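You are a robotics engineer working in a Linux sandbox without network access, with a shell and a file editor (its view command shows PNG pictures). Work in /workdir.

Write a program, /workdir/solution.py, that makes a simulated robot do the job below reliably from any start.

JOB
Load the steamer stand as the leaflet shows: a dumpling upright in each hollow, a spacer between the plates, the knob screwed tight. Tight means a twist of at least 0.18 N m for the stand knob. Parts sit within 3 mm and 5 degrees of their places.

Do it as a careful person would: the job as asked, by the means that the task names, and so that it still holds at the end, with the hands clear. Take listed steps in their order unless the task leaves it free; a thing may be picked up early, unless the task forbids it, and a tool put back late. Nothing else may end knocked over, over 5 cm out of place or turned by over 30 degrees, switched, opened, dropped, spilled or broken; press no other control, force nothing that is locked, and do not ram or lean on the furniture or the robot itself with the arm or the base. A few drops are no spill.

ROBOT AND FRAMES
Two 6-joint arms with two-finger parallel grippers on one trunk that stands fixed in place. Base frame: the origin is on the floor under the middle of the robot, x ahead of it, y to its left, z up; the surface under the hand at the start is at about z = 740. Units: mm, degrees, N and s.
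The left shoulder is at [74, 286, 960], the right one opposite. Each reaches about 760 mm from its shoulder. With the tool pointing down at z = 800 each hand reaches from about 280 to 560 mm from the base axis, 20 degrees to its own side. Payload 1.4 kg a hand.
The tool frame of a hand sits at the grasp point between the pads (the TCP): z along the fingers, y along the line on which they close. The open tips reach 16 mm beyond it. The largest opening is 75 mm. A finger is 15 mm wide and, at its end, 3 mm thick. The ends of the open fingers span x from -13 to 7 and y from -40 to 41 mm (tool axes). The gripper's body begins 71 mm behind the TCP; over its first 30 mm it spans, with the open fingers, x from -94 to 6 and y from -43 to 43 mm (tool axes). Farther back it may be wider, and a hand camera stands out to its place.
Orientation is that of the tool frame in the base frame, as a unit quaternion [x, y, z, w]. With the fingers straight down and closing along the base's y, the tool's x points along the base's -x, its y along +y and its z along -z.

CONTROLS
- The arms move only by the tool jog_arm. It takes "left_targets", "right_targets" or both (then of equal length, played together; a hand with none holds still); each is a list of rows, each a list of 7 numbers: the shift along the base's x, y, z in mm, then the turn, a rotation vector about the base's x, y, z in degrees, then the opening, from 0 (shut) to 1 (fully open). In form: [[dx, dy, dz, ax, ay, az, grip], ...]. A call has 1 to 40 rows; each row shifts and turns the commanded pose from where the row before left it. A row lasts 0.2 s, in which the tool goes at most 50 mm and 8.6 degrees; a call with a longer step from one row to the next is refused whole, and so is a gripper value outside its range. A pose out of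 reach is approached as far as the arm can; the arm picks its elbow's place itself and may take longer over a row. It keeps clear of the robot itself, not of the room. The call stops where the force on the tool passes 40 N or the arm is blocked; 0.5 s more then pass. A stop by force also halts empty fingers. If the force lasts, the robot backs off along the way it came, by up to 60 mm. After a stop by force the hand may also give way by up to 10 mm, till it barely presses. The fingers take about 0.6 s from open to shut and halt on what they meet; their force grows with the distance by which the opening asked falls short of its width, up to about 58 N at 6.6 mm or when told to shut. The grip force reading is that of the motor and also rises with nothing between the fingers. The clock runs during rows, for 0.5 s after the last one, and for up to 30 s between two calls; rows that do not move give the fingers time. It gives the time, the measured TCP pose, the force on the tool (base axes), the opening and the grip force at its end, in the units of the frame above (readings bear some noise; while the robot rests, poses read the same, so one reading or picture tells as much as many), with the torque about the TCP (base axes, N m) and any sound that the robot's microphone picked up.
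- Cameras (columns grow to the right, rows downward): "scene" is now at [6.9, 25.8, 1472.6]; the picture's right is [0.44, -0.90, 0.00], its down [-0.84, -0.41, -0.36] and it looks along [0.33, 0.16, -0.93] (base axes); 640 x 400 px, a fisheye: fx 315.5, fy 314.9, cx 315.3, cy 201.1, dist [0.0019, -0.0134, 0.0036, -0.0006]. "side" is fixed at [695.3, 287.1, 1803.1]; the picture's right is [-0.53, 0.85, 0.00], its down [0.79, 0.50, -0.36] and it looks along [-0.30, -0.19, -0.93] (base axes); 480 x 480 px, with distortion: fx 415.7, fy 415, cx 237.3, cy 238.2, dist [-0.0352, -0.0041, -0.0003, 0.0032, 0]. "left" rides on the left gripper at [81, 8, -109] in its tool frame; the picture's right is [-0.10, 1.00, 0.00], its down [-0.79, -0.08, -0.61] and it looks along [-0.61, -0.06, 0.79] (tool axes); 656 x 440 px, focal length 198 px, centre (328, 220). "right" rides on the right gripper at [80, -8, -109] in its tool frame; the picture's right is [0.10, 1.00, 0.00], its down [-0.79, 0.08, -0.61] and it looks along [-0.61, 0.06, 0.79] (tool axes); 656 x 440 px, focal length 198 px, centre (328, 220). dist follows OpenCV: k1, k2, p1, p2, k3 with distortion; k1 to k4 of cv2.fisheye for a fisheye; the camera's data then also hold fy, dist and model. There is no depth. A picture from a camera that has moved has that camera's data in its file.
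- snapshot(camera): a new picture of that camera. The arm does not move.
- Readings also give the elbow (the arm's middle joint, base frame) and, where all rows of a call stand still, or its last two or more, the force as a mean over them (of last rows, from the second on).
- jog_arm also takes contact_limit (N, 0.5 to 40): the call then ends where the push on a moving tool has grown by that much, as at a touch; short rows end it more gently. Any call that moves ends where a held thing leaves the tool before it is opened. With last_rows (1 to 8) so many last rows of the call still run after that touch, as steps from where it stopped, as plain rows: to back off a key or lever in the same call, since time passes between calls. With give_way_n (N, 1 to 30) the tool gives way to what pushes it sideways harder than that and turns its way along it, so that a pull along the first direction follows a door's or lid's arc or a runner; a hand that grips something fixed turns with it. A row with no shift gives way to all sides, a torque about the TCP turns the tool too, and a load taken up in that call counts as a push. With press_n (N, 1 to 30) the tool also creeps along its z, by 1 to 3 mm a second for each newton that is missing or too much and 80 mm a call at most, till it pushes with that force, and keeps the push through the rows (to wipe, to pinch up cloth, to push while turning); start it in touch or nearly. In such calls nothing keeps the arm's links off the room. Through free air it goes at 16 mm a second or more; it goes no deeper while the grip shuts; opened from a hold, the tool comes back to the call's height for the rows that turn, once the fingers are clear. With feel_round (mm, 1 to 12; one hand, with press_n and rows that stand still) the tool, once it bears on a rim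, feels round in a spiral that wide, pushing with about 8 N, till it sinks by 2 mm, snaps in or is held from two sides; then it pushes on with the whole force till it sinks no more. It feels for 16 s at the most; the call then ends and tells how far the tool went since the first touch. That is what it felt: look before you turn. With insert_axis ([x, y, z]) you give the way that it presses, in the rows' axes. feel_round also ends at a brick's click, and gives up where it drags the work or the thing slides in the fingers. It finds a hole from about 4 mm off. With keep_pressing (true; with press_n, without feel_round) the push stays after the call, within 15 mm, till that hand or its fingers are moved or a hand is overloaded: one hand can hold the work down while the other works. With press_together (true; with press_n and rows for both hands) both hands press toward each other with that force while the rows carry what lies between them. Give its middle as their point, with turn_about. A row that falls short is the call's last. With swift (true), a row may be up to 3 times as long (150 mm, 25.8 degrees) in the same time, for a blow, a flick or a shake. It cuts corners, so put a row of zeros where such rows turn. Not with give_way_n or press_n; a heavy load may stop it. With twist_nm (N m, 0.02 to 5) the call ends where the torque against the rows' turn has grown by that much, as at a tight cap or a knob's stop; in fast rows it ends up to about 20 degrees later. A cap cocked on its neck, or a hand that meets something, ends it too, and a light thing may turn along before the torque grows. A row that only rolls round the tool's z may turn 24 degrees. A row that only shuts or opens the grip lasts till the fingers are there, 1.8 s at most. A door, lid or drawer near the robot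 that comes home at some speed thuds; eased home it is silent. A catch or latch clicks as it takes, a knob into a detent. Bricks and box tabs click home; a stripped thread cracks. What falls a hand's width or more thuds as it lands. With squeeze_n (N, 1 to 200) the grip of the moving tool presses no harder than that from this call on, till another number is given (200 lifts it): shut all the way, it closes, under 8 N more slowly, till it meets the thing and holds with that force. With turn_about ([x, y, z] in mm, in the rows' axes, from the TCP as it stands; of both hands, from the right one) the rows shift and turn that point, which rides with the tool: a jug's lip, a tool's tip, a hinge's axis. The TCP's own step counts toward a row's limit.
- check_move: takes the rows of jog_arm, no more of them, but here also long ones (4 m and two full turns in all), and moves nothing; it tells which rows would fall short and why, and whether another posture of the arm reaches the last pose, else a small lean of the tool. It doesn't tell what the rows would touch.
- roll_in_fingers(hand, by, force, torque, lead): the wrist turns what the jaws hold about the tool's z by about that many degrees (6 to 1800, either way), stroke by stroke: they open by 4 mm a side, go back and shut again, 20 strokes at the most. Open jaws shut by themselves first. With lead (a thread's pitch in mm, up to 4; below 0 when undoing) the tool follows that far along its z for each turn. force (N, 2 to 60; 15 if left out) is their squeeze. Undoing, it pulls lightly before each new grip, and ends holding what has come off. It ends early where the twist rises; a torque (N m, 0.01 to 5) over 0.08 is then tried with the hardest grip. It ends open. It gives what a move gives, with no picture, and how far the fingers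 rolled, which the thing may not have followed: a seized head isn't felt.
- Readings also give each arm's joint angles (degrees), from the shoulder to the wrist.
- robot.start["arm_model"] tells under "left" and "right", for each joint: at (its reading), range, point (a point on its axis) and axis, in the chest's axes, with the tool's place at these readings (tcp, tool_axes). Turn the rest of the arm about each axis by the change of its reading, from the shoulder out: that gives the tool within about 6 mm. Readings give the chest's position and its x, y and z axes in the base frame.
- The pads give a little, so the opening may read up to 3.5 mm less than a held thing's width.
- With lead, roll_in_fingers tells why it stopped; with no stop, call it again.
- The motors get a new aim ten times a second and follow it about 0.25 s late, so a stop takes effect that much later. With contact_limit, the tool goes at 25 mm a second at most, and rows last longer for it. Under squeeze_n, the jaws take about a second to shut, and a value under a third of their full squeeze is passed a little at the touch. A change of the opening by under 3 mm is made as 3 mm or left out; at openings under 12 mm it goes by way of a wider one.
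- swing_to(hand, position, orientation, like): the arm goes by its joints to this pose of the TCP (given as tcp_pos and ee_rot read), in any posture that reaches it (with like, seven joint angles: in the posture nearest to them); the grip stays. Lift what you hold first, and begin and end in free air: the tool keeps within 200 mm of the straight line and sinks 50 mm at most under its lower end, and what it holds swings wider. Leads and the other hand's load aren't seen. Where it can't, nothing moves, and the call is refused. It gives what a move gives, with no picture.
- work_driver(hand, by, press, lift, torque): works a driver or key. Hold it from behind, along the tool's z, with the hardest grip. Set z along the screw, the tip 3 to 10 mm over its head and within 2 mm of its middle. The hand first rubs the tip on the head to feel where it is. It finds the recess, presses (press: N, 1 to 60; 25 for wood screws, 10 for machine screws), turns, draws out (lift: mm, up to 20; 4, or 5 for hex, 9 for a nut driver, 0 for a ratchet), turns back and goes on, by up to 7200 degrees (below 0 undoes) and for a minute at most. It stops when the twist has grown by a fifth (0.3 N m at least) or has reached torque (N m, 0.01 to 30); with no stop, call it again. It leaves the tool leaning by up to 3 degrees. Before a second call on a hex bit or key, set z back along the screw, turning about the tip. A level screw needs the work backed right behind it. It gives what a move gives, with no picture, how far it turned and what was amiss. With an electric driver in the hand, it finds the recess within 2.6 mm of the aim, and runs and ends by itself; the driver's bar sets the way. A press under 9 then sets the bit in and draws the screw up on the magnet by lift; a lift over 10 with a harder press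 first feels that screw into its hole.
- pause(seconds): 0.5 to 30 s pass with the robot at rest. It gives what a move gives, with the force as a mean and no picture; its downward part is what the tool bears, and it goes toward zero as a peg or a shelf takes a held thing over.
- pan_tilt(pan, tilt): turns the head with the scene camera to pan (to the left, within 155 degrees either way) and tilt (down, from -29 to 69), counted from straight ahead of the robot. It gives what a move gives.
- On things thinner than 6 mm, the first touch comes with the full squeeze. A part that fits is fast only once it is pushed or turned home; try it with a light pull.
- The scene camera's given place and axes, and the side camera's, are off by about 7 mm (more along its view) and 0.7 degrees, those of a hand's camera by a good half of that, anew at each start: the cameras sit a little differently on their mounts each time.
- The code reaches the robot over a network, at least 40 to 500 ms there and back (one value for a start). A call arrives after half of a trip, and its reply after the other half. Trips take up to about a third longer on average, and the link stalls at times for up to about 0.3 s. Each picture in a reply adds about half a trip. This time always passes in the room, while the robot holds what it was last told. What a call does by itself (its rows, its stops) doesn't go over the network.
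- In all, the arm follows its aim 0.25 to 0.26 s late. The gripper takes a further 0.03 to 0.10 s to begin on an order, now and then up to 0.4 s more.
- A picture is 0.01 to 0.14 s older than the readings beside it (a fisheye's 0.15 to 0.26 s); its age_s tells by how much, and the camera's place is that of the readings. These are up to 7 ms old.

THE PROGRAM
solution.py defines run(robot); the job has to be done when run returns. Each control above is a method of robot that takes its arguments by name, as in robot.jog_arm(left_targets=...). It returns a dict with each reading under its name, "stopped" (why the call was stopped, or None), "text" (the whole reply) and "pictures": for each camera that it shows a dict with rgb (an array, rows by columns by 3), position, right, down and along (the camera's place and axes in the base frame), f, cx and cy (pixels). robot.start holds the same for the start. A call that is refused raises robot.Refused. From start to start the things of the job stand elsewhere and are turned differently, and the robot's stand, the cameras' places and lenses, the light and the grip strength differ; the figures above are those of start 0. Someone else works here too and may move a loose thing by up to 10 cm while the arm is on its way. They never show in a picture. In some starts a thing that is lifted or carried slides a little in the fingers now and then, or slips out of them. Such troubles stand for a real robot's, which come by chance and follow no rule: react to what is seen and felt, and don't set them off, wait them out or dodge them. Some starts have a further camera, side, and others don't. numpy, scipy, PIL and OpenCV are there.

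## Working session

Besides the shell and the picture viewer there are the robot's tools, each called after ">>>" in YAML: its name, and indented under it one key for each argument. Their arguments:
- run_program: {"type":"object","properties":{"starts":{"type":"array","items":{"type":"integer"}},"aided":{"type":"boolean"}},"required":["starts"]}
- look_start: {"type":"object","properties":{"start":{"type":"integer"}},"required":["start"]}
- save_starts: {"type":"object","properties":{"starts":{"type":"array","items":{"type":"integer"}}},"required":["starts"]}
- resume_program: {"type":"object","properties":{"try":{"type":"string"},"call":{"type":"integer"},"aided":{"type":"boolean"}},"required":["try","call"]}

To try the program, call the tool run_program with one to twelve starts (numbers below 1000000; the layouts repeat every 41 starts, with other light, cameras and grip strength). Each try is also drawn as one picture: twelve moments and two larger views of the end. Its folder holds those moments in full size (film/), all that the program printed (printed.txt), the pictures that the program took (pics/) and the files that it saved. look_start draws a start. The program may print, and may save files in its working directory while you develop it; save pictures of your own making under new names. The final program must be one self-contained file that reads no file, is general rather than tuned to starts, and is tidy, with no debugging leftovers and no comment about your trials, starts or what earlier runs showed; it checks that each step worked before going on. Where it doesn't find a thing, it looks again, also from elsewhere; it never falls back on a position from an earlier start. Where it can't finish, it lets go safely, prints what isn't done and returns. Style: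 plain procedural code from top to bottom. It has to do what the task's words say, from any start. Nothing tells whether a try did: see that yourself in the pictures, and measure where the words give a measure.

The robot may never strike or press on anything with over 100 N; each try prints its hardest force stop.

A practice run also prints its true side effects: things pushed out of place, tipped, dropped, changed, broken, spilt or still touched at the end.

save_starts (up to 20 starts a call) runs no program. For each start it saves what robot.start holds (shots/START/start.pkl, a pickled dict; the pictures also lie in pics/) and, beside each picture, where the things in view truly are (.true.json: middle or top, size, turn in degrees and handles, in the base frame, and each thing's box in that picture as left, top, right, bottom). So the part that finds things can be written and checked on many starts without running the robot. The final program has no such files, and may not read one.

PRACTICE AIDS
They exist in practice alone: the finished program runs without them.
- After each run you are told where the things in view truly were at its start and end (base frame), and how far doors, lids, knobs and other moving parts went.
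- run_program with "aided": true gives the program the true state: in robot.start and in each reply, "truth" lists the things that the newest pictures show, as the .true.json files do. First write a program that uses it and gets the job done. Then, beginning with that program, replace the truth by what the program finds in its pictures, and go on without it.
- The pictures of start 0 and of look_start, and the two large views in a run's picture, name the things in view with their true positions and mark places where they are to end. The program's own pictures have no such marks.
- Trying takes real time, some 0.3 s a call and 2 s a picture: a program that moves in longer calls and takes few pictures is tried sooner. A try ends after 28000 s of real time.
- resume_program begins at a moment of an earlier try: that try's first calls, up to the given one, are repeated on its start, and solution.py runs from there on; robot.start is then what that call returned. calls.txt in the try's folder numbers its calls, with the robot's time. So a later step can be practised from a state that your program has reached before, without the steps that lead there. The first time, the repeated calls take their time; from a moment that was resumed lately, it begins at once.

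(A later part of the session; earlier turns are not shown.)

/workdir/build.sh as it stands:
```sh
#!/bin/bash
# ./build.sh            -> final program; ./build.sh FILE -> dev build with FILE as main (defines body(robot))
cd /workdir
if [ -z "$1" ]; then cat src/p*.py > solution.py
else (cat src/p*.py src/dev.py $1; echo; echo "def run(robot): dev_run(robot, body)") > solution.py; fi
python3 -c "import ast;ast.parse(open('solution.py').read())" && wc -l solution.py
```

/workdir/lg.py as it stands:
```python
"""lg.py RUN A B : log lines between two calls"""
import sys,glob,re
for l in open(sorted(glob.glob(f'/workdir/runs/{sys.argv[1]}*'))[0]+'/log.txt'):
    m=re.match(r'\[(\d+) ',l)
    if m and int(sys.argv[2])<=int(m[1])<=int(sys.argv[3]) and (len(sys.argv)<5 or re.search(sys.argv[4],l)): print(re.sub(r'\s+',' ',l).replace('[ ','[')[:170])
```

View /workdir/v/a.png

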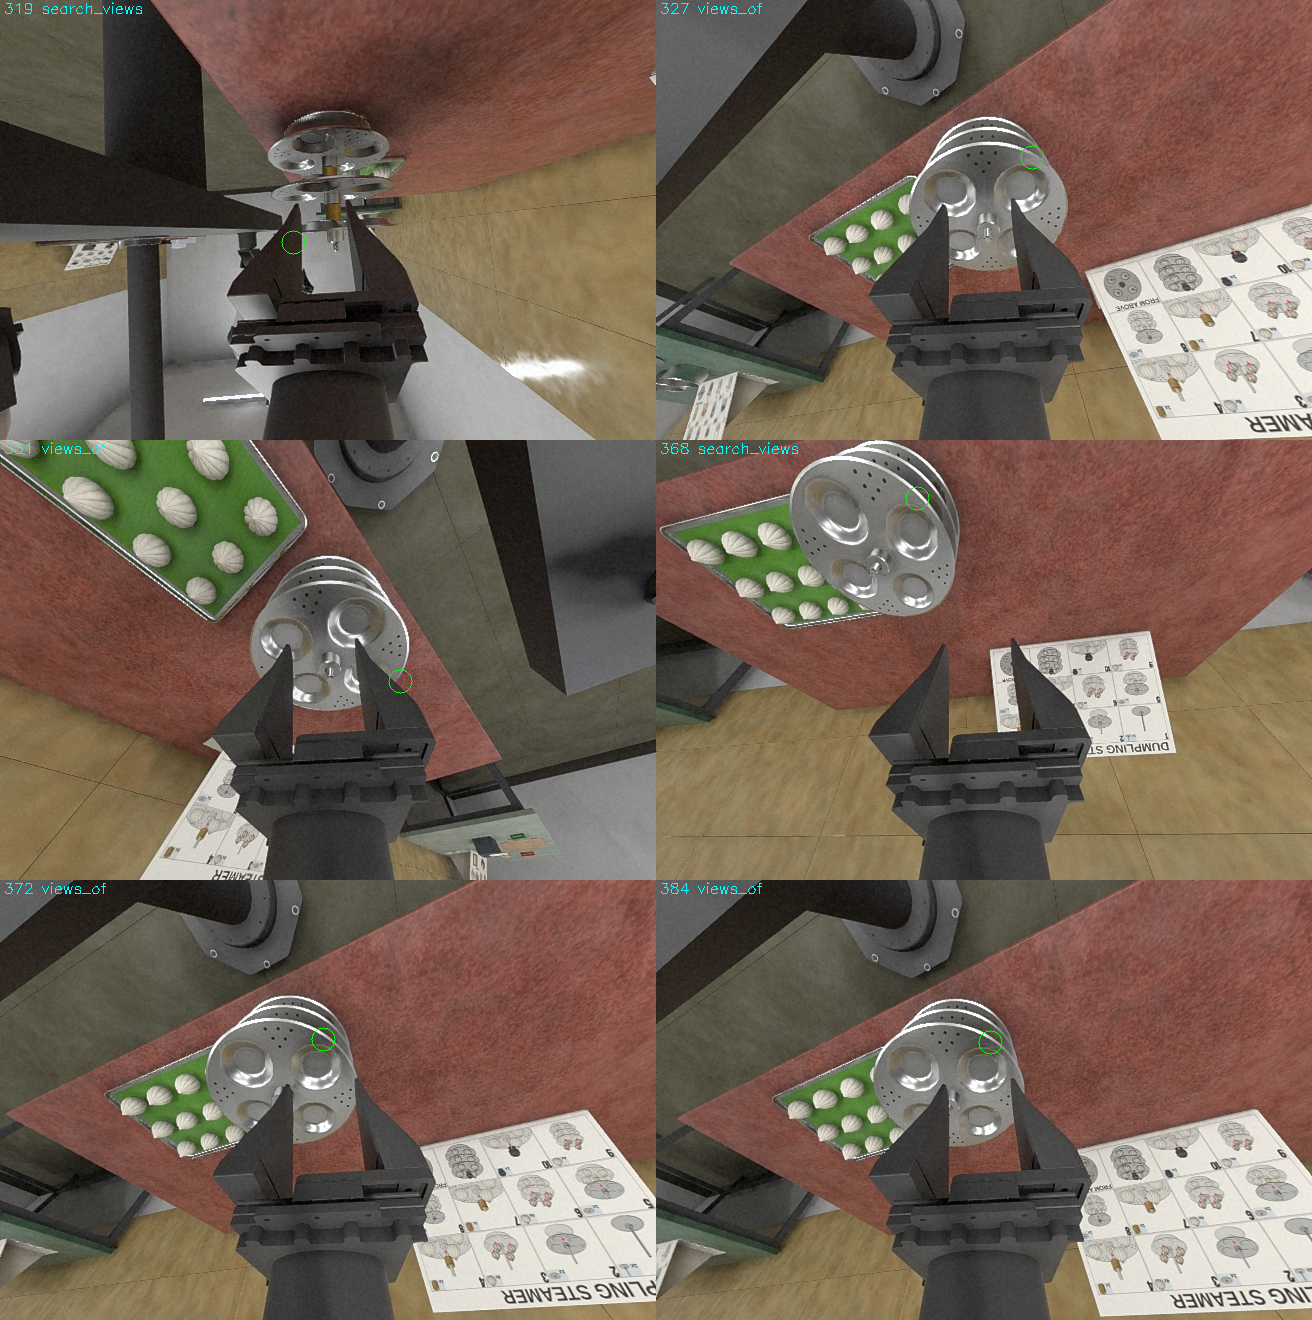

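```bash
cd /workdir && python3 lg.py 064_start661 225 420 'found|spot|grip|PRINT|UPRIGHT|DROP|identify' 2>&1 | cut -c1-170 | tail -60; python3 lg.py 064_start667 440 495 'found|spot|grip|PRINT|UPRIGHT|DROP|identify' 2>&1 | cut -c1-170 | tail -20
```

```text
[235 441s] spot knob True (array([511.99, 146.75, 740. ]), array([1.99, 2.75, 0. ]), 0) 1.00 1.00 0.00 doubt 0.22 T none 
[240 457s] spot knob True (array([512.63, 147.03, 740. ]), array([0.64, 0.28, 0. ]), 0) 1.00 0.96 0.00 doubt 0.21 T none 
[246 465s] grip [-0.18 1.03 1.49] 29.7 36.4 
[248 468s] PRINT HOLDS the knob after 0 drops 
[249 477s] DROP [-9.12 123.37 110.81] 35 
[251 479s] PRINT [251] heard: thud 
[253 483s] PRINT Trying again: dropped on purpose. 
[265 505s] found knob [385.4 292.33 740. ] 0.0 T none 
[269 513s] identify knob ['0.12 84 36', '0.09 84 24', '0.06 84 48', '0.05 84 59'] -0.08 
[269 513s] spot knob True (array([372.76, 282.7 , 753.26]), array([-12.64, -9.63, 13.26]), 84) 1.00 0.46 0.00 doubt 0.30 T none 
[269 513s] UPRIGHT knob [372.76 282.7 753.26] 84 36 -> [430. 336. 742.66] left pick 46 10.0 -20 50 left 14 0.0 cost 10.1 6.8 
[274 528s] spot knob True (array([374.56, 282.24, 753.26]), array([1.81, -0.46, 0. ]), 84) 0.92 0.61 0.00 doubt 0.18 T none 
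[280 537s] grip [1.06 0.61 2.28] 22.3 37.1 
[280 537s] PRINT Trying again: the knob has left the fingers. 
[300 575s] found knob [387.35 288.64 740. ] 0.0 T none 
[304 583s] identify knob ['0.16 84 36', '0.08 84 48', '0.07 84 -131', '0.04 84 59'] 0.03 
[304 583s] spot knob True (array([374.77, 279.14, 753.26]), array([-12.58, -9.5 , 13.26]), 84) 1.00 0.32 0.00 doubt 0.29 T none 
[304 583s] UPRIGHT knob [374.77 279.14 753.26] 84 36 -> [382. 336. 741.72] left pick 66 30.0 -40 35 left 9 0.0 cost 11.5 6.7 
[309 599s] spot knob True (array([374.63, 278.39, 753.26]), array([-0.14, -0.75, 0. ]), 84) 0.78 0.70 0.00 doubt 0.17 T none 
[315 607s] grip [-0.29 2.34 2.77] 21.6 36.6 
[315 607s] PRINT Trying again: the knob has left the fingers. 
[353 688s] found knob [387.76 286.13 740. ] 0.0 T none 
[357 697s] identify knob ['0.17 84 -120', '0.13 84 -108', '0.11 84 48', '0.07 84 59'] -0.02 
[357 697s] spot knob True (array([397.71, 299.17, 753.26]), array([9.95, 13.04, 13.26]), 84) 0.89 0.41 0.00 doubt 0.27 T none 
[357 697s] UPRIGHT knob [397.71 299.17 753.26] 84 -120 -> [366. 400. 749.89] left pick -270 30.0 -20 -40 left 64 -50.0 cost 33.3 12.7 
[362 719s] identify knob [] [] 
[362 719s] spot knob False False 0.00 0.00 0.00 doubt 0.23 T none 
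[367 734s] spot knob True (array([398.44, 299.46, 753.26]), array([0.73, 0.29, 0. ]), 84) 0.63 0.79 0.00 doubt 0.24 T none 
[381 767s] PRINT Trying again: the left hand keeps missing its aim. 
[382 771s] UPRIGHT knob [388. 302.25 753.26] 84 -90 -> [510. 272. 755.2] left pick -80 10.0 57 50 left 91 90.0 cost 36.4 17.8 
[387 792s] identify knob ['0.13 84 -108', '0.13 84 84', '0.13 84 96', '0.07 84 -131'] 0.01 
[387 792s] spot knob True (array([396.57, 302.91, 753.26]), array([8.58, 0.65, 0. ]), 84) 0.54 0.54 0.00 doubt 0.42 T none 
[399 812s] PRINT [399] stopped in row 5 (left hand): the held thing left the tool; the commanded pose is now the measured one 
[400 812s] grip [10.95 3.58 0.95] 0.0 40.9 
[400 812s] PRINT Trying again: the knob has left the fingers. 
[404 819s] identify knob [] [] 
[404 819s] found knob [409.36 284.47 740. ] 0.0 T none 
[408 829s] identify knob ['0.23 84 -96', '0.08 84 -108', '0.08 84 84', '-0.03 84 96'] -0.14 
[408 829s] spot knob True (array([413.3 , 298.34, 753.26]), array([3.94, 13.86, 13.26]), 84) 1.00 0.46 0.00 doubt 0.21 T none 
[408 829s] UPRIGHT knob [413.3 298.34 753.26] 84 -96 -> [350. 384. 753.26] left pick 64 -20.0 -40 -40 left 84 -40.0 cost 31.6 12.9 
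[412 842s] identify knob ['-0.02 84 -96', '-0.04 84 84', '-0.05 84 -108', '-0.08 84 119'] -0.08 
[412 842s] spot knob False False 0.98 0.55 0.00 doubt 0.16 T none 
[417 855s] spot knob True (array([414.16, 301.53, 753.26]), array([0.86, 3.2 , 0. ]), 84) 0.67 0.91 0.00 doubt 0.23 T none 
[443 853s] identify knob [] [] 
[443 853s] spot knob False False 0.24 0.06 0.00 doubt 0.25 T none 
[467 922s] identify knob ['0.05 84 72', '0.04 84 48', '0.04 84 59', '0.03 84 -72'] -0.08 
[467 922s] found knob [287.66 -98.84 890.75] 84.0 T none 
[471 927s] identify knob ['0.07 84 84', '0.04 84 72', '-0.04 84 -48', '-0.08 84 48'] -0.08 
[471 927s] spot knob True (array([290.83, -99.33, 889.32]), array([3.17, -0.49, -1.44]), 84) 0.75 0.65 0.00 doubt 0.27 T none 
[471 927s] UPRIGHT knob [290.83 -99.33 889.32] 84 84 -> [286. 128. 741.72] left pick -96 0.0 35 -40 left 9 40.0 cost 8.2 8.9 
[476 947s] identify knob [] [] 
[476 947s] spot knob False False 1.00 0.25 0.00 doubt 0.90 T none 
[481 963s] spot knob True (array([290.5 , -99.18, 889.32]), array([-0.33, 0.15, 0. ]), 84) 0.82 0.70 0.00 doubt 0.38 T none 
[490 988s] grip [0.68 -0.02 1.18] 0.0 28.1 
[490 988s] PRINT Trying again: the knob has left the fingers. 
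[494 992s] identify knob [] [] 
```

```bash
cd /workdir && grep -n "^def " src/p4_things.py src/p6_skills.py src/p7_job.py | cut -c1-140
```

```text
src/p4_things.py:30:def surface_points(kind, around):
src/p4_things.py:34:def distance_table(kind):
src/p4_things.py:46:def new_thing(kind, place, axes=None):
src/p4_things.py:52:def on_thing(thing, points):
src/p4_things.py:56:def surface_distance(thing, points):
src/p4_things.py:62:def lean_of(thing):
src/p4_things.py:66:def waist_of(thing):
src/p4_things.py:70:def lies_on(plate, kind, places):
src/p4_things.py:76:def support_height(kind, places):
src/p4_things.py:87:def resting(kind, place, axes=np.eye(3)):
src/p4_things.py:93:def with_rod(things):
src/p4_things.py:97:def hand_blocks(side, width):
src/p4_things.py:112:def ramp(value, zero, one):
src/p4_things.py:116:def classify(view):
src/p4_things.py:132:def paint(mask, view, points, border):
src/p4_things.py:138:def in_sight(view, others):
src/p4_things.py:153:def outline(view, thing, count=80):
src/p4_things.py:167:def moved(thing, change, pivot):
src/p4_things.py:173:def pixel_slopes(view, points, freedom, pivot):
src/p4_things.py:179:def fit_outline(view, thing, freedom, others=(), pivot=None):
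src/p4_things.py:211:def fit_holes(view, plate, freedom, others=(), search=6.0, yaws=np.arange(-45, 45, 1.0)):
src/p4_things.py:241:def fit_pleats(view, dumpling, shifts, others=(), squash=np.eye(3)):
src/p4_things.py:262:def square(half, step=0.75):
src/p4_things.py:272:def resting_axes(kind, step):
src/p4_things.py:278:def identify(view, kind, place, others):
src/p4_things.py:297:def edges_of(patch):
src/p4_things.py:302:def filled_patch(points):
src/p4_things.py:311:def dumpling_patterns():
src/p4_things.py:332:def facing(view, place):
src/p4_things.py:339:def edge_fields(view, patches):
src/p4_things.py:348:def bare_floors(view, place):
src/p4_things.py:359:def match_dumpling(view, waists):
src/p4_things.py:371:def sight_dumpling(view, waist, reach):
src/p4_things.py:379:def dumpling_from(sightings, waist, axis=None):
src/p4_things.py:395:def scan_for_dumpling(view, plate, known):
src/p4_things.py:406:def find_shapes(view, kind, middle, half, others=(), level=TABLE):
src/p4_things.py:432:def plan_value(cells, points):
src/p4_things.py:437:def distance_from(cells):
src/p4_things.py:441:def largest_patch(cells):
src/p4_things.py:446:def filled(polygon):
src/p4_things.py:451:def head_view(pan=10, tilt=55):
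src/p4_things.py:460:def map_fixtures(view):
src/p6_skills.py:5:def in_tool(thing, tool):
src/p6_skills.py:9:def in_room(load, tool):
src/p6_skills.py:13:def yaw_of(thing):
src/p6_skills.py:17:def stack(kind=None):
src/p6_skills.py:22:def loose(kind):
src/p6_skills.py:26:def astray():
src/p6_skills.py:32:def fallen(thing):
src/p6_skills.py:37:def seat():
src/p6_skills.py:42:def rod_top():
src/p6_skills.py:46:def hollows():
src/p6_skills.py:50:def empty_hollows():
src/p6_skills.py:54:def sits_right(dumpling, within):
src/p6_skills.py:58:def held_things(view):
src/p6_skills.py:63:def in_the_way(view, kind, place, but=None):
src/p6_skills.py:71:def lose(thing):
src/p6_skills.py:78:def spot(view, thing):
src/p6_skills.py:105:def study_dumpling(view, dumpling):
src/p6_skills.py:122:def spot_or_lose(view, thing):
src/p6_skills.py:135:def top_layer():
src/p6_skills.py:140:def spin_about_rod(things, angle):
src/p6_skills.py:146:def shift_stack(shift):
src/p6_skills.py:151:def spot_stand(view):
src/p6_skills.py:173:def on_the_rod(view, kind, base):
src/p6_skills.py:190:def still_holds(arm):
src/p6_skills.py:196:def fit_held_plate(view, plate):
src/p6_skills.py:207:def check_load(arm, view, standing=False):
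src/p6_skills.py:247:def hover_over(arm, thing, load, heading):
src/p6_skills.py:264:def shut_on_dough(arm):
src/p6_skills.py:275:def grip(arm, thing, load):
src/p6_skills.py:290:def take(arm, thing, load, heading):
src/p6_skills.py:299:def let_go(arm, base):
src/p6_skills.py:312:def lift_clear(arm, least=HOVER):
src/p6_skills.py:322:def put_down(arm, base, heading):
src/p6_skills.py:338:def look_at_stand(arm, place, axes):
src/p6_skills.py:363:def onto_rod(arm, heading):
src/p6_skills.py:387:def thread_on(arm, heading, yaw=None):
src/p6_skills.py:403:def leave_rod(arm):
src/p6_skills.py:409:def nest(arm, number, heading):
src/p6_skills.py:440:def stroke_range(arm, load):
src/p6_skills.py:451:def stroke(arm, first, last):
src/p6_skills.py:470:def screw_tight(arm, load):
src/p7_job.py:5:def ways_to_put(kind, base, rise):
src/p7_job.py:17:def ways_to_screw():
src/p7_job.py:30:def best_transfer(thing, ways, yaw=None):
src/p7_job.py:47:def best_heading(arm, base, rise, yaw=None):
src/p7_job.py:59:def nearest_arm(place):
src/p7_job.py:63:def reach_to(thing):
src/p7_job.py:67:def reach_costs(arm, load, bases):
src/p7_job.py:75:def free_places(thing):
src/p7_job.py:88:def bases_at(places, load):
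src/p7_job.py:93:def best_put(arm, load, thing, places, costs, then=None):
src/p7_job.py:110:def ways_to_pick(thing):
src/p7_job.py:122:def shift_thing(thing, places, wishes):
src/p7_job.py:141:def set_aside(arm):
src/p7_job.py:152:def ways_to_pitch(thing):
src/p7_job.py:177:def set_upright(thing):
src/p7_job.py:202:def bring_nearer(thing, ways):
src/p7_job.py:211:def way_to_hold_top_plate(shift):
src/p7_job.py:224:def move_top_plate(way, shift, twist):
src/p7_job.py:245:def drag_stack(place):
src/p7_job.py:266:def clear_round(thing):
src/p7_job.py:290:def fetch(kind, ways, yaw=None):
src/p7_job.py:326:def stand_cost(places):
src/p7_job.py:331:def place_stand():
src/p7_job.py:345:def gather():
src/p7_job.py:355:def add_plate():
src/p7_job.py:362:def twist_of_top_plate():
src/p7_job.py:366:def turn_plate():
src/p7_job.py:375:def add_spacer():
src/p7_job.py:381:def add_dumpling():
src/p7_job.py:387:def add_knob():
src/p7_job.py:395:def tighten_knob():
src/p7_job.py:407:def next_kind():
src/p7_job.py:419:def next_step():
src/p7_job.py:431:def missing():
src/p7_job.py:435:def review(thing):
src/p7_job.py:447:def welcome(found):
src/p7_job.py:468:def search_plate(view, plate):
src/p7_job.py:486:def search_view(view):
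src/p7_job.py:511:def search_views():
src/p7_job.py:535:def search():
src/p7_job.py:546:def clear_hands():
src/p7_job.py:566:def empty_hands():
src/p7_job.py:572:def work():
src/p7_job.py:596:def wake(robot):
src/p7_job.py:607:def survey():
src/p7_job.py:616:def run(robot):
```

```bash
cd /workdir && ./build.sh ex4.py 2>&1 | tail -3; cat ex4.py
```

```text
2744 solution.py
def body(robot): _run(robot)
```

>>> run_program:
  starts: [698,700,702,704,706,708,710,712,714,716]
  aided: true

```text
start 698: the program ran to its end; ended at 1879 s after 936 calls; force stops 0; side effects: none; picture: runs/065_start698/film.png
truly, at the start (base frame, mm): steamer stand middle [531.0, 56.0, 824.0], turned -94.0 degrees; steamer plate middle [395.0, 244.0, 754.0], turned -78.0 degrees; rice dumpling middle [365.0, -96.0, 764.0], turned -89.0 degrees; rice dumpling middle [367.0, -164.0, 764.0], turned -52.0 degrees; rice dumpling middle [368.0, -232.0, 764.0], turned -15.0 degrees; rice dumpling middle [370.0, -300.0, 764.0], turned 22.0 degrees; brass spacer middle [714.0, 39.0, 752.0], turned 58.0 degrees; steamer plate middle [396.0, 465.0, 754.0], turned -70.0 degrees; rice dumpling middle [433.0, -94.0, 764.0], turned -52.0 degrees; rice dumpling middle [435.0, -162.0, 764.0], turned -15.0 degrees; rice dumpling middle [436.0, -230.0, 764.0], turned 22.0 degrees; rice dumpling middle [438.0, -298.0, 764.0], turned 59.0 degrees; brass spacer middle [685.0, -156.0, 752.0], turned -118.0 degrees; steamer plate middle [578.0, 367.0, 754.0], turned -44.0 degrees; rice dumpling middle [501.0, -92.0, 764.0], turned -15.0 degrees; rice dumpling middle [503.0, -160.0, 764.0], turned 22.0 degrees
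truly, at the end (base frame, mm): steamer stand middle [352.0, 63.0, 824.0], turned -107.0 degrees; steamer plate middle [352.0, 63.0, 776.0], turned -40.0 degrees; rice dumpling middle [402.0, 68.0, 837.0], turned -70.0 degrees; rice dumpling middle [303.0, 59.0, 785.0], turned 68.0 degrees; rice dumpling middle [351.0, 112.0, 837.0], turned 33.0 degrees; rice dumpling middle [351.0, 112.0, 889.0], turned 29.0 degrees; brass spacer middle [353.0, 62.0, 854.0], turned 70.0 degrees; steamer plate middle [353.0, 62.0, 880.0], turned -132.0 degrees; rice dumpling middle [350.0, 113.0, 785.0], turned 29.0 degrees; rice dumpling middle [355.0, 11.0, 785.0], turned -67.0 degrees; rice dumpling middle [304.0, 60.0, 837.0], turned 151.0 degrees; rice dumpling middle [403.0, 64.0, 889.0], turned 27.0 degrees; brass spacer middle [352.0, 62.0, 802.0], turned -87.0 degrees; steamer plate middle [352.0, 63.0, 828.0], turned -41.0 degrees; rice dumpling middle [303.0, 59.0, 889.0], turned -106.0 degrees; rice dumpling middle [402.0, 67.0, 785.0], turned 31.0 degrees
[113 267s] Trying again: the plate is not where it was.
[593 1198s] Trying again: the right arm cannot reach [351.  61. 960.].
[596 1202s] Trying again: the right arm cannot reach [351.  61. 960.].
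[619 1250s] Trying again: the right arm cannot reach [350.  62. 961.].
[622 1254s] Trying again: the right arm cannot reach [350.  62. 961.].
[642 1293s] Trying again: the right arm stopped short: stopped in row 6 (right hand): the held thing left the tool; the 
[664 1331s] Trying again: the right arm cannot reach [350.  62. 962.].
[934 1870s] The steamer stand is loaded and its knob is tight.
real 1549 cpu 161

start 700: the program ran to its end; ended at 1359 s after 751 calls; force stops 0; side effects: none; picture: runs/065_start700/film.png
truly, at the start (base frame, mm): steamer stand middle [573.0, 194.0, 824.0], turned 125.0 degrees; steamer plate middle [396.0, 395.0, 754.0], turned -82.0 degrees; rice dumpling middle [378.0, 15.0, 764.0], turned -93.0 degrees; rice dumpling middle [374.0, -53.0, 764.0], turned -56.0 degrees; rice dumpling middle [370.0, -121.0, 764.0], turned -19.0 degrees; rice dumpling middle [366.0, -189.0, 764.0], turned 18.0 degrees; brass spacer middle [663.0, 62.0, 752.0], turned -121.0 degrees; steamer plate middle [412.0, 651.0, 754.0], turned -64.0 degrees; rice dumpling middle [445.0, 11.0, 764.0], turned -56.0 degrees; rice dumpling middle [442.0, -57.0, 764.0], turned -19.0 degrees; rice dumpling middle [438.0, -125.0, 764.0], turned 18.0 degrees; rice dumpling middle [434.0, -192.0, 764.0], turned 55.0 degrees; brass spacer middle [587.0, 32.0, 752.0], turned -102.0 degrees; steamer plate middle [580.0, 448.0, 754.0], turned -52.0 degrees; rice dumpling middle [513.0, 7.0, 764.0], turned -19.0 degrees; rice dumpling middle [509.0, -61.0, 764.0], turned 18.0 degrees
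truly, at the end (base frame, mm): steamer stand middle [380.0, 171.0, 824.0], turned 116.0 degrees; steamer plate middle [380.0, 170.0, 776.0], turned -113.0 degrees; rice dumpling middle [427.0, 189.0, 785.0], turned -55.0 degrees; rice dumpling middle [332.0, 152.0, 785.0], turned -157.0 degrees; rice dumpling middle [364.0, 218.0, 837.0], turned -152.0 degrees; rice dumpling middle [426.0, 187.0, 889.0], turned 56.0 degrees; brass spacer middle [380.0, 170.0, 802.0], turned -102.0 degrees; steamer plate middle [380.0, 170.0, 880.0], turned -114.0 degrees; rice dumpling middle [361.0, 216.0, 785.0], turned 113.0 degrees; rice dumpling middle [399.0, 123.0, 785.0], turned -100.0 degrees; rice dumpling middle [399.0, 124.0, 837.0], turned 47.0 degrees; rice dumpling middle [360.0, 216.0, 889.0], turned 103.0 degrees; brass spacer middle [380.0, 170.0, 854.0], turned -113.0 degrees; steamer plate middle [381.0, 170.0, 828.0], turned -23.0 degrees; rice dumpling middle [398.0, 124.0, 889.0], turned -32.0 degrees; rice dumpling middle [336.0, 152.0, 837.0], turned 47.0 degrees
[749 1352s] The steamer stand is loaded and its knob is tight.
real 1282 cpu 130

start 702: the program ran to its end; ended at 1898 s after 930 calls; force stops 0; side effects: none; picture: runs/065_start702/film.png
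truly, at the start (base frame, mm): steamer stand middle [493.0, 194.0, 824.0], turned -150.0 degrees; steamer plate middle [348.0, 396.0, 754.0], turned -93.0 degrees; rice dumpling middle [310.0, 48.0, 764.0], turned -92.0 degrees; rice dumpling middle [308.0, -20.0, 764.0], turned -55.0 degrees; rice dumpling middle [307.0, -88.0, 764.0], turned -18.0 degrees; rice dumpling middle [305.0, -156.0, 764.0], turned 19.0 degrees; brass spacer middle [629.0, 80.0, 752.0], turned 24.0 degrees; steamer plate middle [355.0, 610.0, 754.0], turned -67.0 degrees; rice dumpling middle [378.0, 46.0, 764.0], turned -55.0 degrees; rice dumpling middle [376.0, -22.0, 764.0], turned -18.0 degrees; rice dumpling middle [375.0, -90.0, 764.0], turned 19.0 degrees; rice dumpling middle [373.0, -158.0, 764.0], turned 56.0 degrees; brass spacer middle [556.0, 50.0, 752.0], turned 97.0 degrees; steamer plate middle [518.0, 515.0, 754.0], turned -50.0 degrees; rice dumpling middle [446.0, 44.0, 764.0], turned -18.0 degrees; rice dumpling middle [444.0, -24.0, 764.0], turned 19.0 degrees
truly, at the end (base frame, mm): steamer stand middle [397.0, 191.0, 824.0], turned -157.0 degrees; steamer plate middle [396.0, 191.0, 776.0], turned 162.0 degrees; rice dumpling middle [418.0, 145.0, 837.0], turned -73.0 degrees; rice dumpling middle [375.0, 235.0, 785.0], turned 42.0 degrees; rice dumpling middle [442.0, 213.0, 837.0], turned -19.0 degrees; rice dumpling middle [374.0, 234.0, 889.0], turned -83.0 degrees; brass spacer middle [397.0, 190.0, 802.0], turned 44.0 degrees; steamer plate middle [397.0, 190.0, 880.0], turned -110.0 degrees; rice dumpling middle [418.0, 147.0, 785.0], turned 4.0 degrees; rice dumpling middle [442.0, 213.0, 785.0], turned 12.0 degrees; rice dumpling middle [353.0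, 171.0, 785.0], turned 69.0 degrees; rice dumpling middle [440.0, 213.0, 889.0], turned 125.0 degrees; brass spacer middle [397.0, 191.0, 854.0], turned 40.0 degrees; steamer plate middle [397.0, 190.0, 828.0], turned -109.0 degrees; rice dumpling middle [374.0, 233.0, 837.0], turned 179.0 degrees; rice dumpling middle [353.0, 170.0, 889.0], turned -149.0 degrees
[200 415s] Trying again: the left arm stopped short: stopped in row 8 (left hand): the held thing left the tool; the com
[228 480s] Trying again: the spacer does not go all the way down.
[235 493s] Trying again: the spacer does not go all the way down.
[242 507s] Trying again: the spacer does not go all the way down.
[251 528s] Trying again: the spacer is not where it was.
[375 761s] Trying again: the left arm stopped short: stopped in row 6 (left hand): the held thing left the tool; the com
[928 1890s] The steamer stand is loaded and its knob is tight.
real 1504 cpu 182

start 704: the program ran to its end; ended at 1306 s after 721 calls; force stops 0; side effects: none; picture: runs/065_start704/film.png
truly, at the start (base frame, mm): steamer stand middle [486.0, 96.0, 824.0], turned -76.0 degrees; steamer plate middle [383.0, 283.0, 754.0], turned -83.0 degrees; rice dumpling middle [305.0, -74.0, 764.0], turned -93.0 degrees; rice dumpling middle [301.0, -142.0, 764.0], turned -56.0 degrees; rice dumpling middle [298.0, -210.0, 764.0], turned -19.0 degrees; rice dumpling middle [294.0, -278.0, 764.0], turned 18.0 degrees; brass spacer middle [608.0, 63.0, 752.0], turned -111.0 degrees; steamer plate middle [393.0, 538.0, 754.0], turned -87.0 degrees; rice dumpling middle [373.0, -78.0, 764.0], turned -56.0 degrees; rice dumpling middle [369.0, -146.0, 764.0], turned -19.0 degrees; rice dumpling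 middle [366.0, -214.0, 764.0], turned 18.0 degrees; rice dumpling middle [362.0, -282.0, 764.0], turned 55.0 degrees; brass spacer middle [618.0, -61.0, 752.0], turned -89.0 degrees; steamer plate middle [518.0, 415.0, 754.0], turned -50.0 degrees; rice dumpling middle [441.0, -82.0, 764.0], turned -19.0 degrees; rice dumpling middle [437.0, -149.0, 764.0], turned 18.0 degrees
truly, at the end (base frame, mm): steamer stand middle [328.0, 79.0, 824.0], turned -91.0 degrees; steamer plate middle [328.0, 79.0, 776.0], turned -40.0 degrees; rice dumpling middle [324.0, 128.0, 785.0], turned -5.0 degrees; rice dumpling middle [333.0, 29.0, 785.0], turned -127.0 degrees; rice dumpling middle [326.0, 130.0, 837.0], turned 10.0 degrees; rice dumpling middle [279.0, 74.0, 889.0], turned 26.0 degrees; brass spacer middle [328.0, 80.0, 802.0], turned -108.0 degrees; steamer plate middle [328.0, 79.0, 880.0], turned -132.0 degrees; rice dumpling middle [280.0, 74.0, 785.0], turned 21.0 degrees; rice dumpling middle [377.0, 83.0, 785.0], turned -20.0 degrees; rice dumpling middle [280.0, 74.0, 837.0], turned 137.0 degrees; rice dumpling middle [378.0, 82.0, 889.0], turned 35.0 degrees; brass spacer middle [328.0, 79.0, 854.0], turned -63.0 degrees; steamer plate middle [328.0, 79.0, 828.0], turned -131.0 degrees; rice dumpling middle [326.0, 128.0, 889.0], turned 9.0 degrees; rice dumpling middle [379.0, 83.0, 837.0], turned 47.0 degrees
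[719 1296s] The steamer stand is loaded and its knob is tight.
real 1214 cpu 139

start 706: the program ran to its end; ended at 1341 s after 727 calls; force stops 0; side effects: none; picture: runs/065_start706/film.png
truly, at the start (base frame, mm): steamer stand middle [515.0, 225.0, 824.0], turned -57.0 degrees; steamer plate middle [396.0, 415.0, 754.0], turned -90.0 degrees; rice dumpling middle [369.0, 75.0, 764.0], turned -91.0 degrees; rice dumpling middle [368.0, 7.0, 764.0], turned -54.0 degrees; rice dumpling middle [367.0, -61.0, 764.0], turned -17.0 degrees; rice dumpling middle [365.0, -129.0, 764.0], turned 20.0 degrees; brass spacer middle [620.0, 78.0, 752.0], turned -36.0 degrees; steamer plate middle [439.0, 647.0, 754.0], turned -89.0 degrees; rice dumpling middle [437.0, 74.0, 764.0], turned -54.0 degrees; rice dumpling middle [436.0, 6.0, 764.0], turned -17.0 degrees; rice dumpling middle [435.0, -62.0, 764.0], turned 20.0 degrees; rice dumpling middle [433.0, -130.0, 764.0], turned 57.0 degrees; brass spacer middle [688.0, 41.0, 752.0], turned -124.0 degrees; steamer plate middle [568.0, 515.0, 754.0], turned -50.0 degrees; rice dumpling middle [505.0, 73.0, 764.0], turned -17.0 degrees; rice dumpling middle [504.0, 5.0, 764.0], turned 20.0 degrees
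truly, at the end (base frame, mm): steamer stand middle [371.0, 219.0, 824.0], turned -60.0 degrees; steamer plate middle [371.0, 219.0, 776.0], turned -105.0 degrees; rice dumpling middle [415.0, 243.0, 785.0], turned -74.0 degrees; rice dumpling middle [328.0, 194.0, 785.0], turned -116.0 degrees; rice dumpling middle [414.0, 241.0, 837.0], turned 10.0 degrees; rice dumpling middle [415.0, 243.0, 889.0], turned 77.0 degrees; brass spacer middle [372.0, 219.0, 854.0], turned -35.0 degrees; steamer plate middle [372.0, 219.0, 880.0], turned -106.0 degrees; rice dumpling middle [345.0, 261.0, 785.0], turned -56.0 degrees; rice dumpling middle [396.0, 176.0, 785.0], turned -96.0 degrees; rice dumpling middle [347.0, 262.0, 837.0], turned 18.0 degrees; rice dumpling middle [346.0, 263.0, 889.0], turned 124.0 degrees; brass spacer middle [371.0, 219.0, 802.0], turned -103.0 degrees; steamer plate middle [372.0, 219.0, 828.0], turned -106.0 degrees; rice dumpling middle [328.0, 195.0, 889.0], turned 40.0 degrees; rice dumpling middle [328.0, 194.0, 837.0], turned 48.0 degrees
[88 187s] Trying again: the spacer is not where it was.
[725 1334s] The steamer stand is loaded and its knob is tight.
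real 1200 cpu 134

start 708: the program ran to its end; ended at 1326 s after 708 calls; force stops 0; side effects: none; picture: runs/065_start708/film.png
truly, at the start (base frame, mm): steamer stand middle [538.0, 66.0, 824.0], turned -116.0 degrees; steamer plate middle [335.0, 180.0, 754.0], turned -93.0 degrees; rice dumpling middle [301.0, -147.0, 764.0], turned -91.0 degrees; rice dumpling middle [300.0, -215.0, 764.0], turned -54.0 degrees; rice dumpling middle [299.0, -283.0, 764.0], turned -17.0 degrees; rice dumpling middle [298.0, -351.0, 764.0], turned 20.0 degrees; brass spacer middle [518.0, -176.0, 752.0], turned -62.0 degrees; steamer plate middle [421.0, 477.0, 754.0], turned -76.0 degrees; rice dumpling middle [369.0, -148.0, 764.0], turned -54.0 degrees; rice dumpling middle [368.0, -216.0, 764.0], turned -17.0 degrees; rice dumpling middle [367.0, -284.0, 764.0], turned 20.0 degrees; rice dumpling middle [366.0, -352.0, 764.0], turned 57.0 degrees; brass spacer middle [582.0, -135.0, 752.0], turned 122.0 degrees; steamer plate middle [518.0, 315.0, 754.0], turned -50.0 degrees; rice dumpling middle [437.0, -149.0, 764.0], turned -17.0 degrees; rice dumpling middle [436.0, -217.0, 764.0], turned 20.0 degrees
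truly, at the end (base frame, mm): steamer stand middle [304.0, -19.0, 824.0], turned -148.0 degrees; steamer plate middle [304.0, -20.0, 776.0], turned -40.0 degrees; rice dumpling middle [253.0, -24.0, 889.0], turned -33.0 degrees; rice dumpling middle [255.0, -24.0, 785.0], turned 26.0 degrees; rice dumpling middle [353.0, -16.0, 837.0], turned 12.0 degrees; rice dumpling middle [353.0, -19.0, 889.0], turned 17.0 degrees; brass spacer middle [303.0, -20.0, 854.0], turned -33.0 degrees; steamer plate middle [304.0, -20.0, 880.0], turned -131.0 degrees; rice dumpling middle [300.0, 31.0, 785.0], turned -64.0 degrees; rice dumpling middle [309.0, -70.0, 785.0], turned -58.0 degrees; rice dumpling middle [301.0, 29.0, 837.0], turned 69.0 degrees; rice dumpling middle [307.0, -69.0, 837.0], turned 86.0 degrees; brass spacer middle [304.0, -20.0, 802.0], turned -61.0 degrees; steamer plate middle [304.0, -20.0, 828.0], turned -131.0 degrees; rice dumpling middle [300.0, 27.0, 889.0], turned -91.0 degrees; rice dumpling middle [354.0, -15.0, 785.0], turned 49.0 degrees
[47 121s] Trying again: the stand is not where it was.
[706 1317s] The steamer stand is loaded and its knob is tight.
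real 1235 cpu 139

start 710: the program ran to its end; ended at 1464 s after 723 calls; force stops 0; side effects: none; picture: runs/065_start710/film.png
truly, at the start (base frame, mm): steamer stand middle [578.0, 107.0, 824.0], turned -16.0 degrees; steamer plate middle [384.0, 249.0, 754.0], turned -90.0 degrees; rice dumpling middle [329.0, -93.0, 764.0], turned -88.0 degrees; rice dumpling middle [332.0, -161.0, 764.0], turned -51.0 degrees; rice dumpling middle [335.0, -229.0, 764.0], turned -14.0 degrees; rice dumpling middle [337.0, -297.0, 764.0], turned 23.0 degrees; brass spacer middle [610.0, -41.0, 752.0], turned -137.0 degrees; steamer plate middle [401.0, 468.0, 754.0], turned -71.0 degrees; rice dumpling middle [397.0, -91.0, 764.0], turned -51.0 degrees; rice dumpling middle [400.0, -158.0, 764.0], turned -14.0 degrees; rice dumpling middle [403.0, -226.0, 764.0], turned 23.0 degrees; rice dumpling middle [405.0, -294.0, 764.0], turned 60.0 degrees; brass spacer middle [595.0, -144.0, 752.0], turned -116.0 degrees; steamer plate middle [568.0, 365.0, 754.0], turned -50.0 degrees; rice dumpling middle [465.0, -88.0, 764.0], turned -14.0 degrees; rice dumpling middle [468.0, -156.0, 764.0], turned 23.0 degrees
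truly, at the end (base frame, mm): steamer stand middle [350.0, 71.0, 824.0], turned -34.0 degrees; steamer plate middle [350.0, 70.0, 776.0], turned -130.0 degrees; rice dumpling middle [400.0, 75.0, 785.0], turned -69.0 degrees; rice dumpling middle [300.0, 67.0, 785.0], turned 54.0 degrees; rice dumpling middle [346.0, 120.0, 837.0], turned 133.0 degrees; rice dumpling middle [301.0, 66.0, 889.0], turned 20.0 degrees; brass spacer middle [350.0, 70.0, 854.0], turned -118.0 degrees; steamer plate middle [350.0, 70.0, 880.0], turned -131.0 degrees; rice dumpling middle [346.0, 119.0, 785.0], turned 47.0 degrees; rice dumpling middle [356.0, 19.0, 785.0], turned -67.0 degrees; rice dumpling middle [301.0, 64.0, 837.0], turned 144.0 degrees; rice dumpling middle [399.0, 73.0, 889.0], turned 38.0 degrees; brass spacer middle [350.0, 70.0, 802.0], turned -81.0 degrees; steamer plate middle [350.0, 70.0, 828.0], turned -130.0 degrees; rice dumpling middle [345.0, 118.0, 889.0], turned -77.0 degrees; rice dumpling middle [399.0, 74.0, 837.0], turned 10.0 degrees
[176 381s] Trying again: the right arm stopped short: stopped in row 16 (right hand): the held thing left the tool; the 
[346 704s] Trying again: the right arm stopped short: stopped in row 20 (right hand): the held thing left the tool; the 
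[721 1455s] The steamer stand is loaded and its knob is tight.
real 1289 cpu 134

start 712: the program ran to its end; ended at 1404 s after 736 calls; force stops 0; side effects: none; picture: runs/065_start712/film.png
truly, at the start (base frame, mm): steamer stand middle [522.0, 154.0, 824.0], turned -97.0 degrees; steamer plate middle [414.0, 344.0, 754.0], turned -90.0 degrees; rice dumpling middle [335.0, 6.0, 764.0], turned -86.0 degrees; rice dumpling middle [340.0, -61.0, 764.0], turned -49.0 degrees; rice dumpling middle [345.0, -129.0, 764.0], turned -12.0 degrees; rice dumpling middle [350.0, -197.0, 764.0], turned 25.0 degrees; brass spacer middle [667.0, 9.0, 752.0], turned 166.0 degrees; steamer plate middle [429.0, 603.0, 754.0], turned -69.0 degrees; rice dumpling middle [402.0, 11.0, 764.0], turned -49.0 degrees; rice dumpling middle [407.0, -56.0, 764.0], turned -12.0 degrees; rice dumpling middle [413.0, -124.0, 764.0], turned 25.0 degrees; rice dumpling middle [418.0, -192.0, 764.0], turned 62.0 degrees; brass spacer middle [561.0, 11.0, 752.0], turned -69.0 degrees; steamer plate middle [598.0, 494.0, 754.0], turned -49.0 degrees; rice dumpling middle [470.0, 17.0, 764.0], turned -12.0 degrees; rice dumpling middle [475.0, -51.0, 764.0], turned 25.0 degrees
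truly, at the end (base frame, mm): steamer stand middle [367.0, 153.0, 824.0], turned -114.0 degrees; steamer plate middle [367.0, 153.0, 776.0], turned 63.0 degrees; rice dumpling middle [384.0, 106.0, 785.0], turned -66.0 degrees; rice dumpling middle [415.0, 167.0, 785.0], turned -41.0 degrees; rice dumpling middle [414.0, 169.0, 837.0], turned 7.0 degrees; rice dumpling middle [319.0, 138.0, 889.0], turned 33.0 degrees; brass spacer middle [367.0, 152.0, 802.0], turned -179.0 degrees; steamer plate middle [366.0, 153.0, 880.0], turned -118.0 degrees; rice dumpling middle [320.0, 138.0, 785.0], turned -105.0 degrees; rice dumpling middle [352.0, 199.0, 785.0], turned -3.0 degrees; rice dumpling middle [351.0, 201.0, 837.0], turned 23.0 degrees; rice dumpling middle [412.0, 169.0, 889.0], turned 134.0 degrees; brass spacer middle [368.0, 153.0, 854.0], turned -82.0 degrees; steamer plate middle [367.0, 153.0, 828.0], turned -117.0 degrees; rice dumpling middle [352.0, 201.0, 889.0], turned -44.0 degrees; rice dumpling middle [321.0, 138.0, 837.0], turned 53.0 degrees
[51 133s] Trying again: the stand is not where it was.
[138 301s] Trying again: the left arm stopped short: stopped in row 8 (left hand): the held thing left the tool; the com
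[734 1397s] The steamer stand is loaded and its knob is tight.
real 1272 cpu 138

start 714: the program ran to its end; ended at 1286 s after 692 calls; force stops 0; side effects: none; picture: runs/065_start714/film.png
truly, at the start (base frame, mm): steamer stand middle [475.0, 164.0, 824.0], turned -132.0 degrees; steamer plate middle [291.0, 359.0, 754.0], turned -90.0 degrees; rice dumpling middle [265.0, -10.0, 764.0], turned -96.0 degrees; rice dumpling middle [258.0, -78.0, 764.0], turned -59.0 degrees; rice dumpling middle [250.0, -146.0, 764.0], turned -22.0 degrees; rice dumpling middle [243.0, -213.0, 764.0], turned 15.0 degrees; brass spacer middle [507.0, 36.0, 752.0], turned -76.0 degrees; steamer plate middle [304.0, 577.0, 754.0], turned -75.0 degrees; rice dumpling middle [332.0, -18.0, 764.0], turned -59.0 degrees; rice dumpling middle [325.0, -85.0, 764.0], turned -22.0 degrees; rice dumpling middle [318.0, -153.0, 764.0], turned 15.0 degrees; rice dumpling middle [311.0, -220.0, 764.0], turned 52.0 degrees; brass spacer middle [614.0, -37.0, 752.0], turned -88.0 degrees; steamer plate middle [497.0, 412.0, 754.0], turned -43.0 degrees; rice dumpling middle [400.0, -25.0, 764.0], turned -22.0 degrees; rice dumpling middle [393.0, -92.0, 764.0], turned 15.0 degrees
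truly, at the end (base frame, mm): steamer stand middle [385.0, 170.0, 824.0], turned -132.0 degrees; steamer plate middle [385.0, 169.0, 776.0], turned -24.0 degrees; rice dumpling middle [403.0, 122.0, 785.0], turned -68.0 degrees; rice dumpling middle [431.0, 187.0, 785.0], turned -46.0 degrees; rice dumpling middle [401.0, 122.0, 837.0], turned -6.0 degrees; rice dumpling middle [338.0, 153.0, 889.0], turned 47.0 degrees; steamer plate middle [385.0, 169.0, 880.0], turned -115.0 degrees; rice dumpling middle [368.0, 216.0, 785.0], turned 69.0 degrees; rice dumpling middle [338.0, 151.0, 785.0], turned -40.0 degrees; rice dumpling middle [368.0, 215.0, 837.0], turned 22.0 degrees; rice dumpling middle [367.0, 216.0, 889.0], turned 114.0 degrees; steamer plate middle [385.0, 169.0, 828.0], turned -25.0 degrees; rice dumpling middle [433.0, 186.0, 889.0], turned -5.0 degrees; rice dumpling middle [432.0, 186.0, 837.0], turned 23.0 degrees; rice dumpling middle [337.0, 151.0, 837.0], turned 80.0 degrees; rice dumpling middle [402.0, 121.0, 889.0], turned 107.0 degrees
[47 118s] Trying again: the stand is not where it was.
[123 257s] Trying again: the left arm stopped short: stopped in row 13 (left hand): the held thing left the tool; the co
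[277 501s] Trying again: the left arm stopped short: stopped in row 8 (left hand): the held thing left the tool; the com
[690 1280s] The steamer stand is loaded and its knob is tight.
real 1214 cpu 134

start 716: the program ran to its end; ended at 1310 s after 710 calls; force stops 0; side effects: none; picture: runs/065_start716/film.png
truly, at the start (base frame, mm): steamer stand middle [502.0, 147.0, 824.0], turned -83.0 degrees; steamer plate middle [396.0, 315.0, 754.0], turned -90.0 degrees; rice dumpling middle [345.0, 10.0, 764.0], turned -90.0 degrees; rice dumpling middle [345.0, -58.0, 764.0], turned -53.0 degrees; rice dumpling middle [345.0, -126.0, 764.0], turned -16.0 degrees; rice dumpling middle [344.0, -194.0, 764.0], turned 21.0 degrees; brass spacer middle [619.0, 28.0, 752.0], turned -126.0 degrees; steamer plate middle [396.0, 515.0, 754.0], turned -70.0 degrees; rice dumpling middle [413.0, 9.0, 764.0], turned -53.0 degrees; rice dumpling middle [413.0, -59.0, 764.0], turned -16.0 degrees; rice dumpling middle [413.0, -127.0, 764.0], turned 21.0 degrees; rice dumpling middle [412.0, -195.0, 764.0], turned 58.0 degrees; brass spacer middle [565.0, -110.0, 752.0], turned 96.0 degrees; steamer plate middle [609.0, 412.0, 754.0], turned -55.0 degrees; rice dumpling middle [481.0, 9.0, 764.0], turned -16.0 degrees; rice dumpling middle [481.0, -59.0, 764.0], turned 21.0 degrees
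truly, at the end (base frame, mm): steamer stand middle [349.0, 137.0, 824.0], turned -96.0 degrees; steamer plate middle [349.0, 138.0, 776.0], turned 149.0 degrees; rice dumpling middle [397.0, 149.0, 837.0], turned -73.0 degrees; rice dumpling middle [398.0, 149.0, 785.0], turned -56.0 degrees; rice dumpling middle [302.0, 124.0, 785.0], turned 102.0 degrees; rice dumpling middle [301.0, 127.0, 889.0], turned 37.0 degrees; brass spacer middle [349.0, 138.0, 854.0], turned -129.0 degrees; steamer plate middle [350.0, 137.0, 880.0], turned -123.0 degrees; rice dumpling middle [361.0, 89.0, 785.0], turned -26.0 degrees; rice dumpling middle [337.0, 186.0, 785.0], turned -9.0 degrees; rice dumpling middle [301.0, 126.0, 837.0], turned 159.0 degrees; rice dumpling middle [339.0, 187.0, 889.0], turned 115.0 degrees; brass spacer middle [349.0, 138.0, 802.0], turned 115.0 degrees; steamer plate middle [350.0, 137.0, 828.0], turned -122.0 degrees; rice dumpling middle [399.0, 147.0, 889.0], turned -39.0 degrees; rice dumpling middle [337.0, 187.0, 837.0], turned -21.0 degrees
[708 1304s] The steamer stand is loaded and its knob is tight.
real 1206 cpu 130
```

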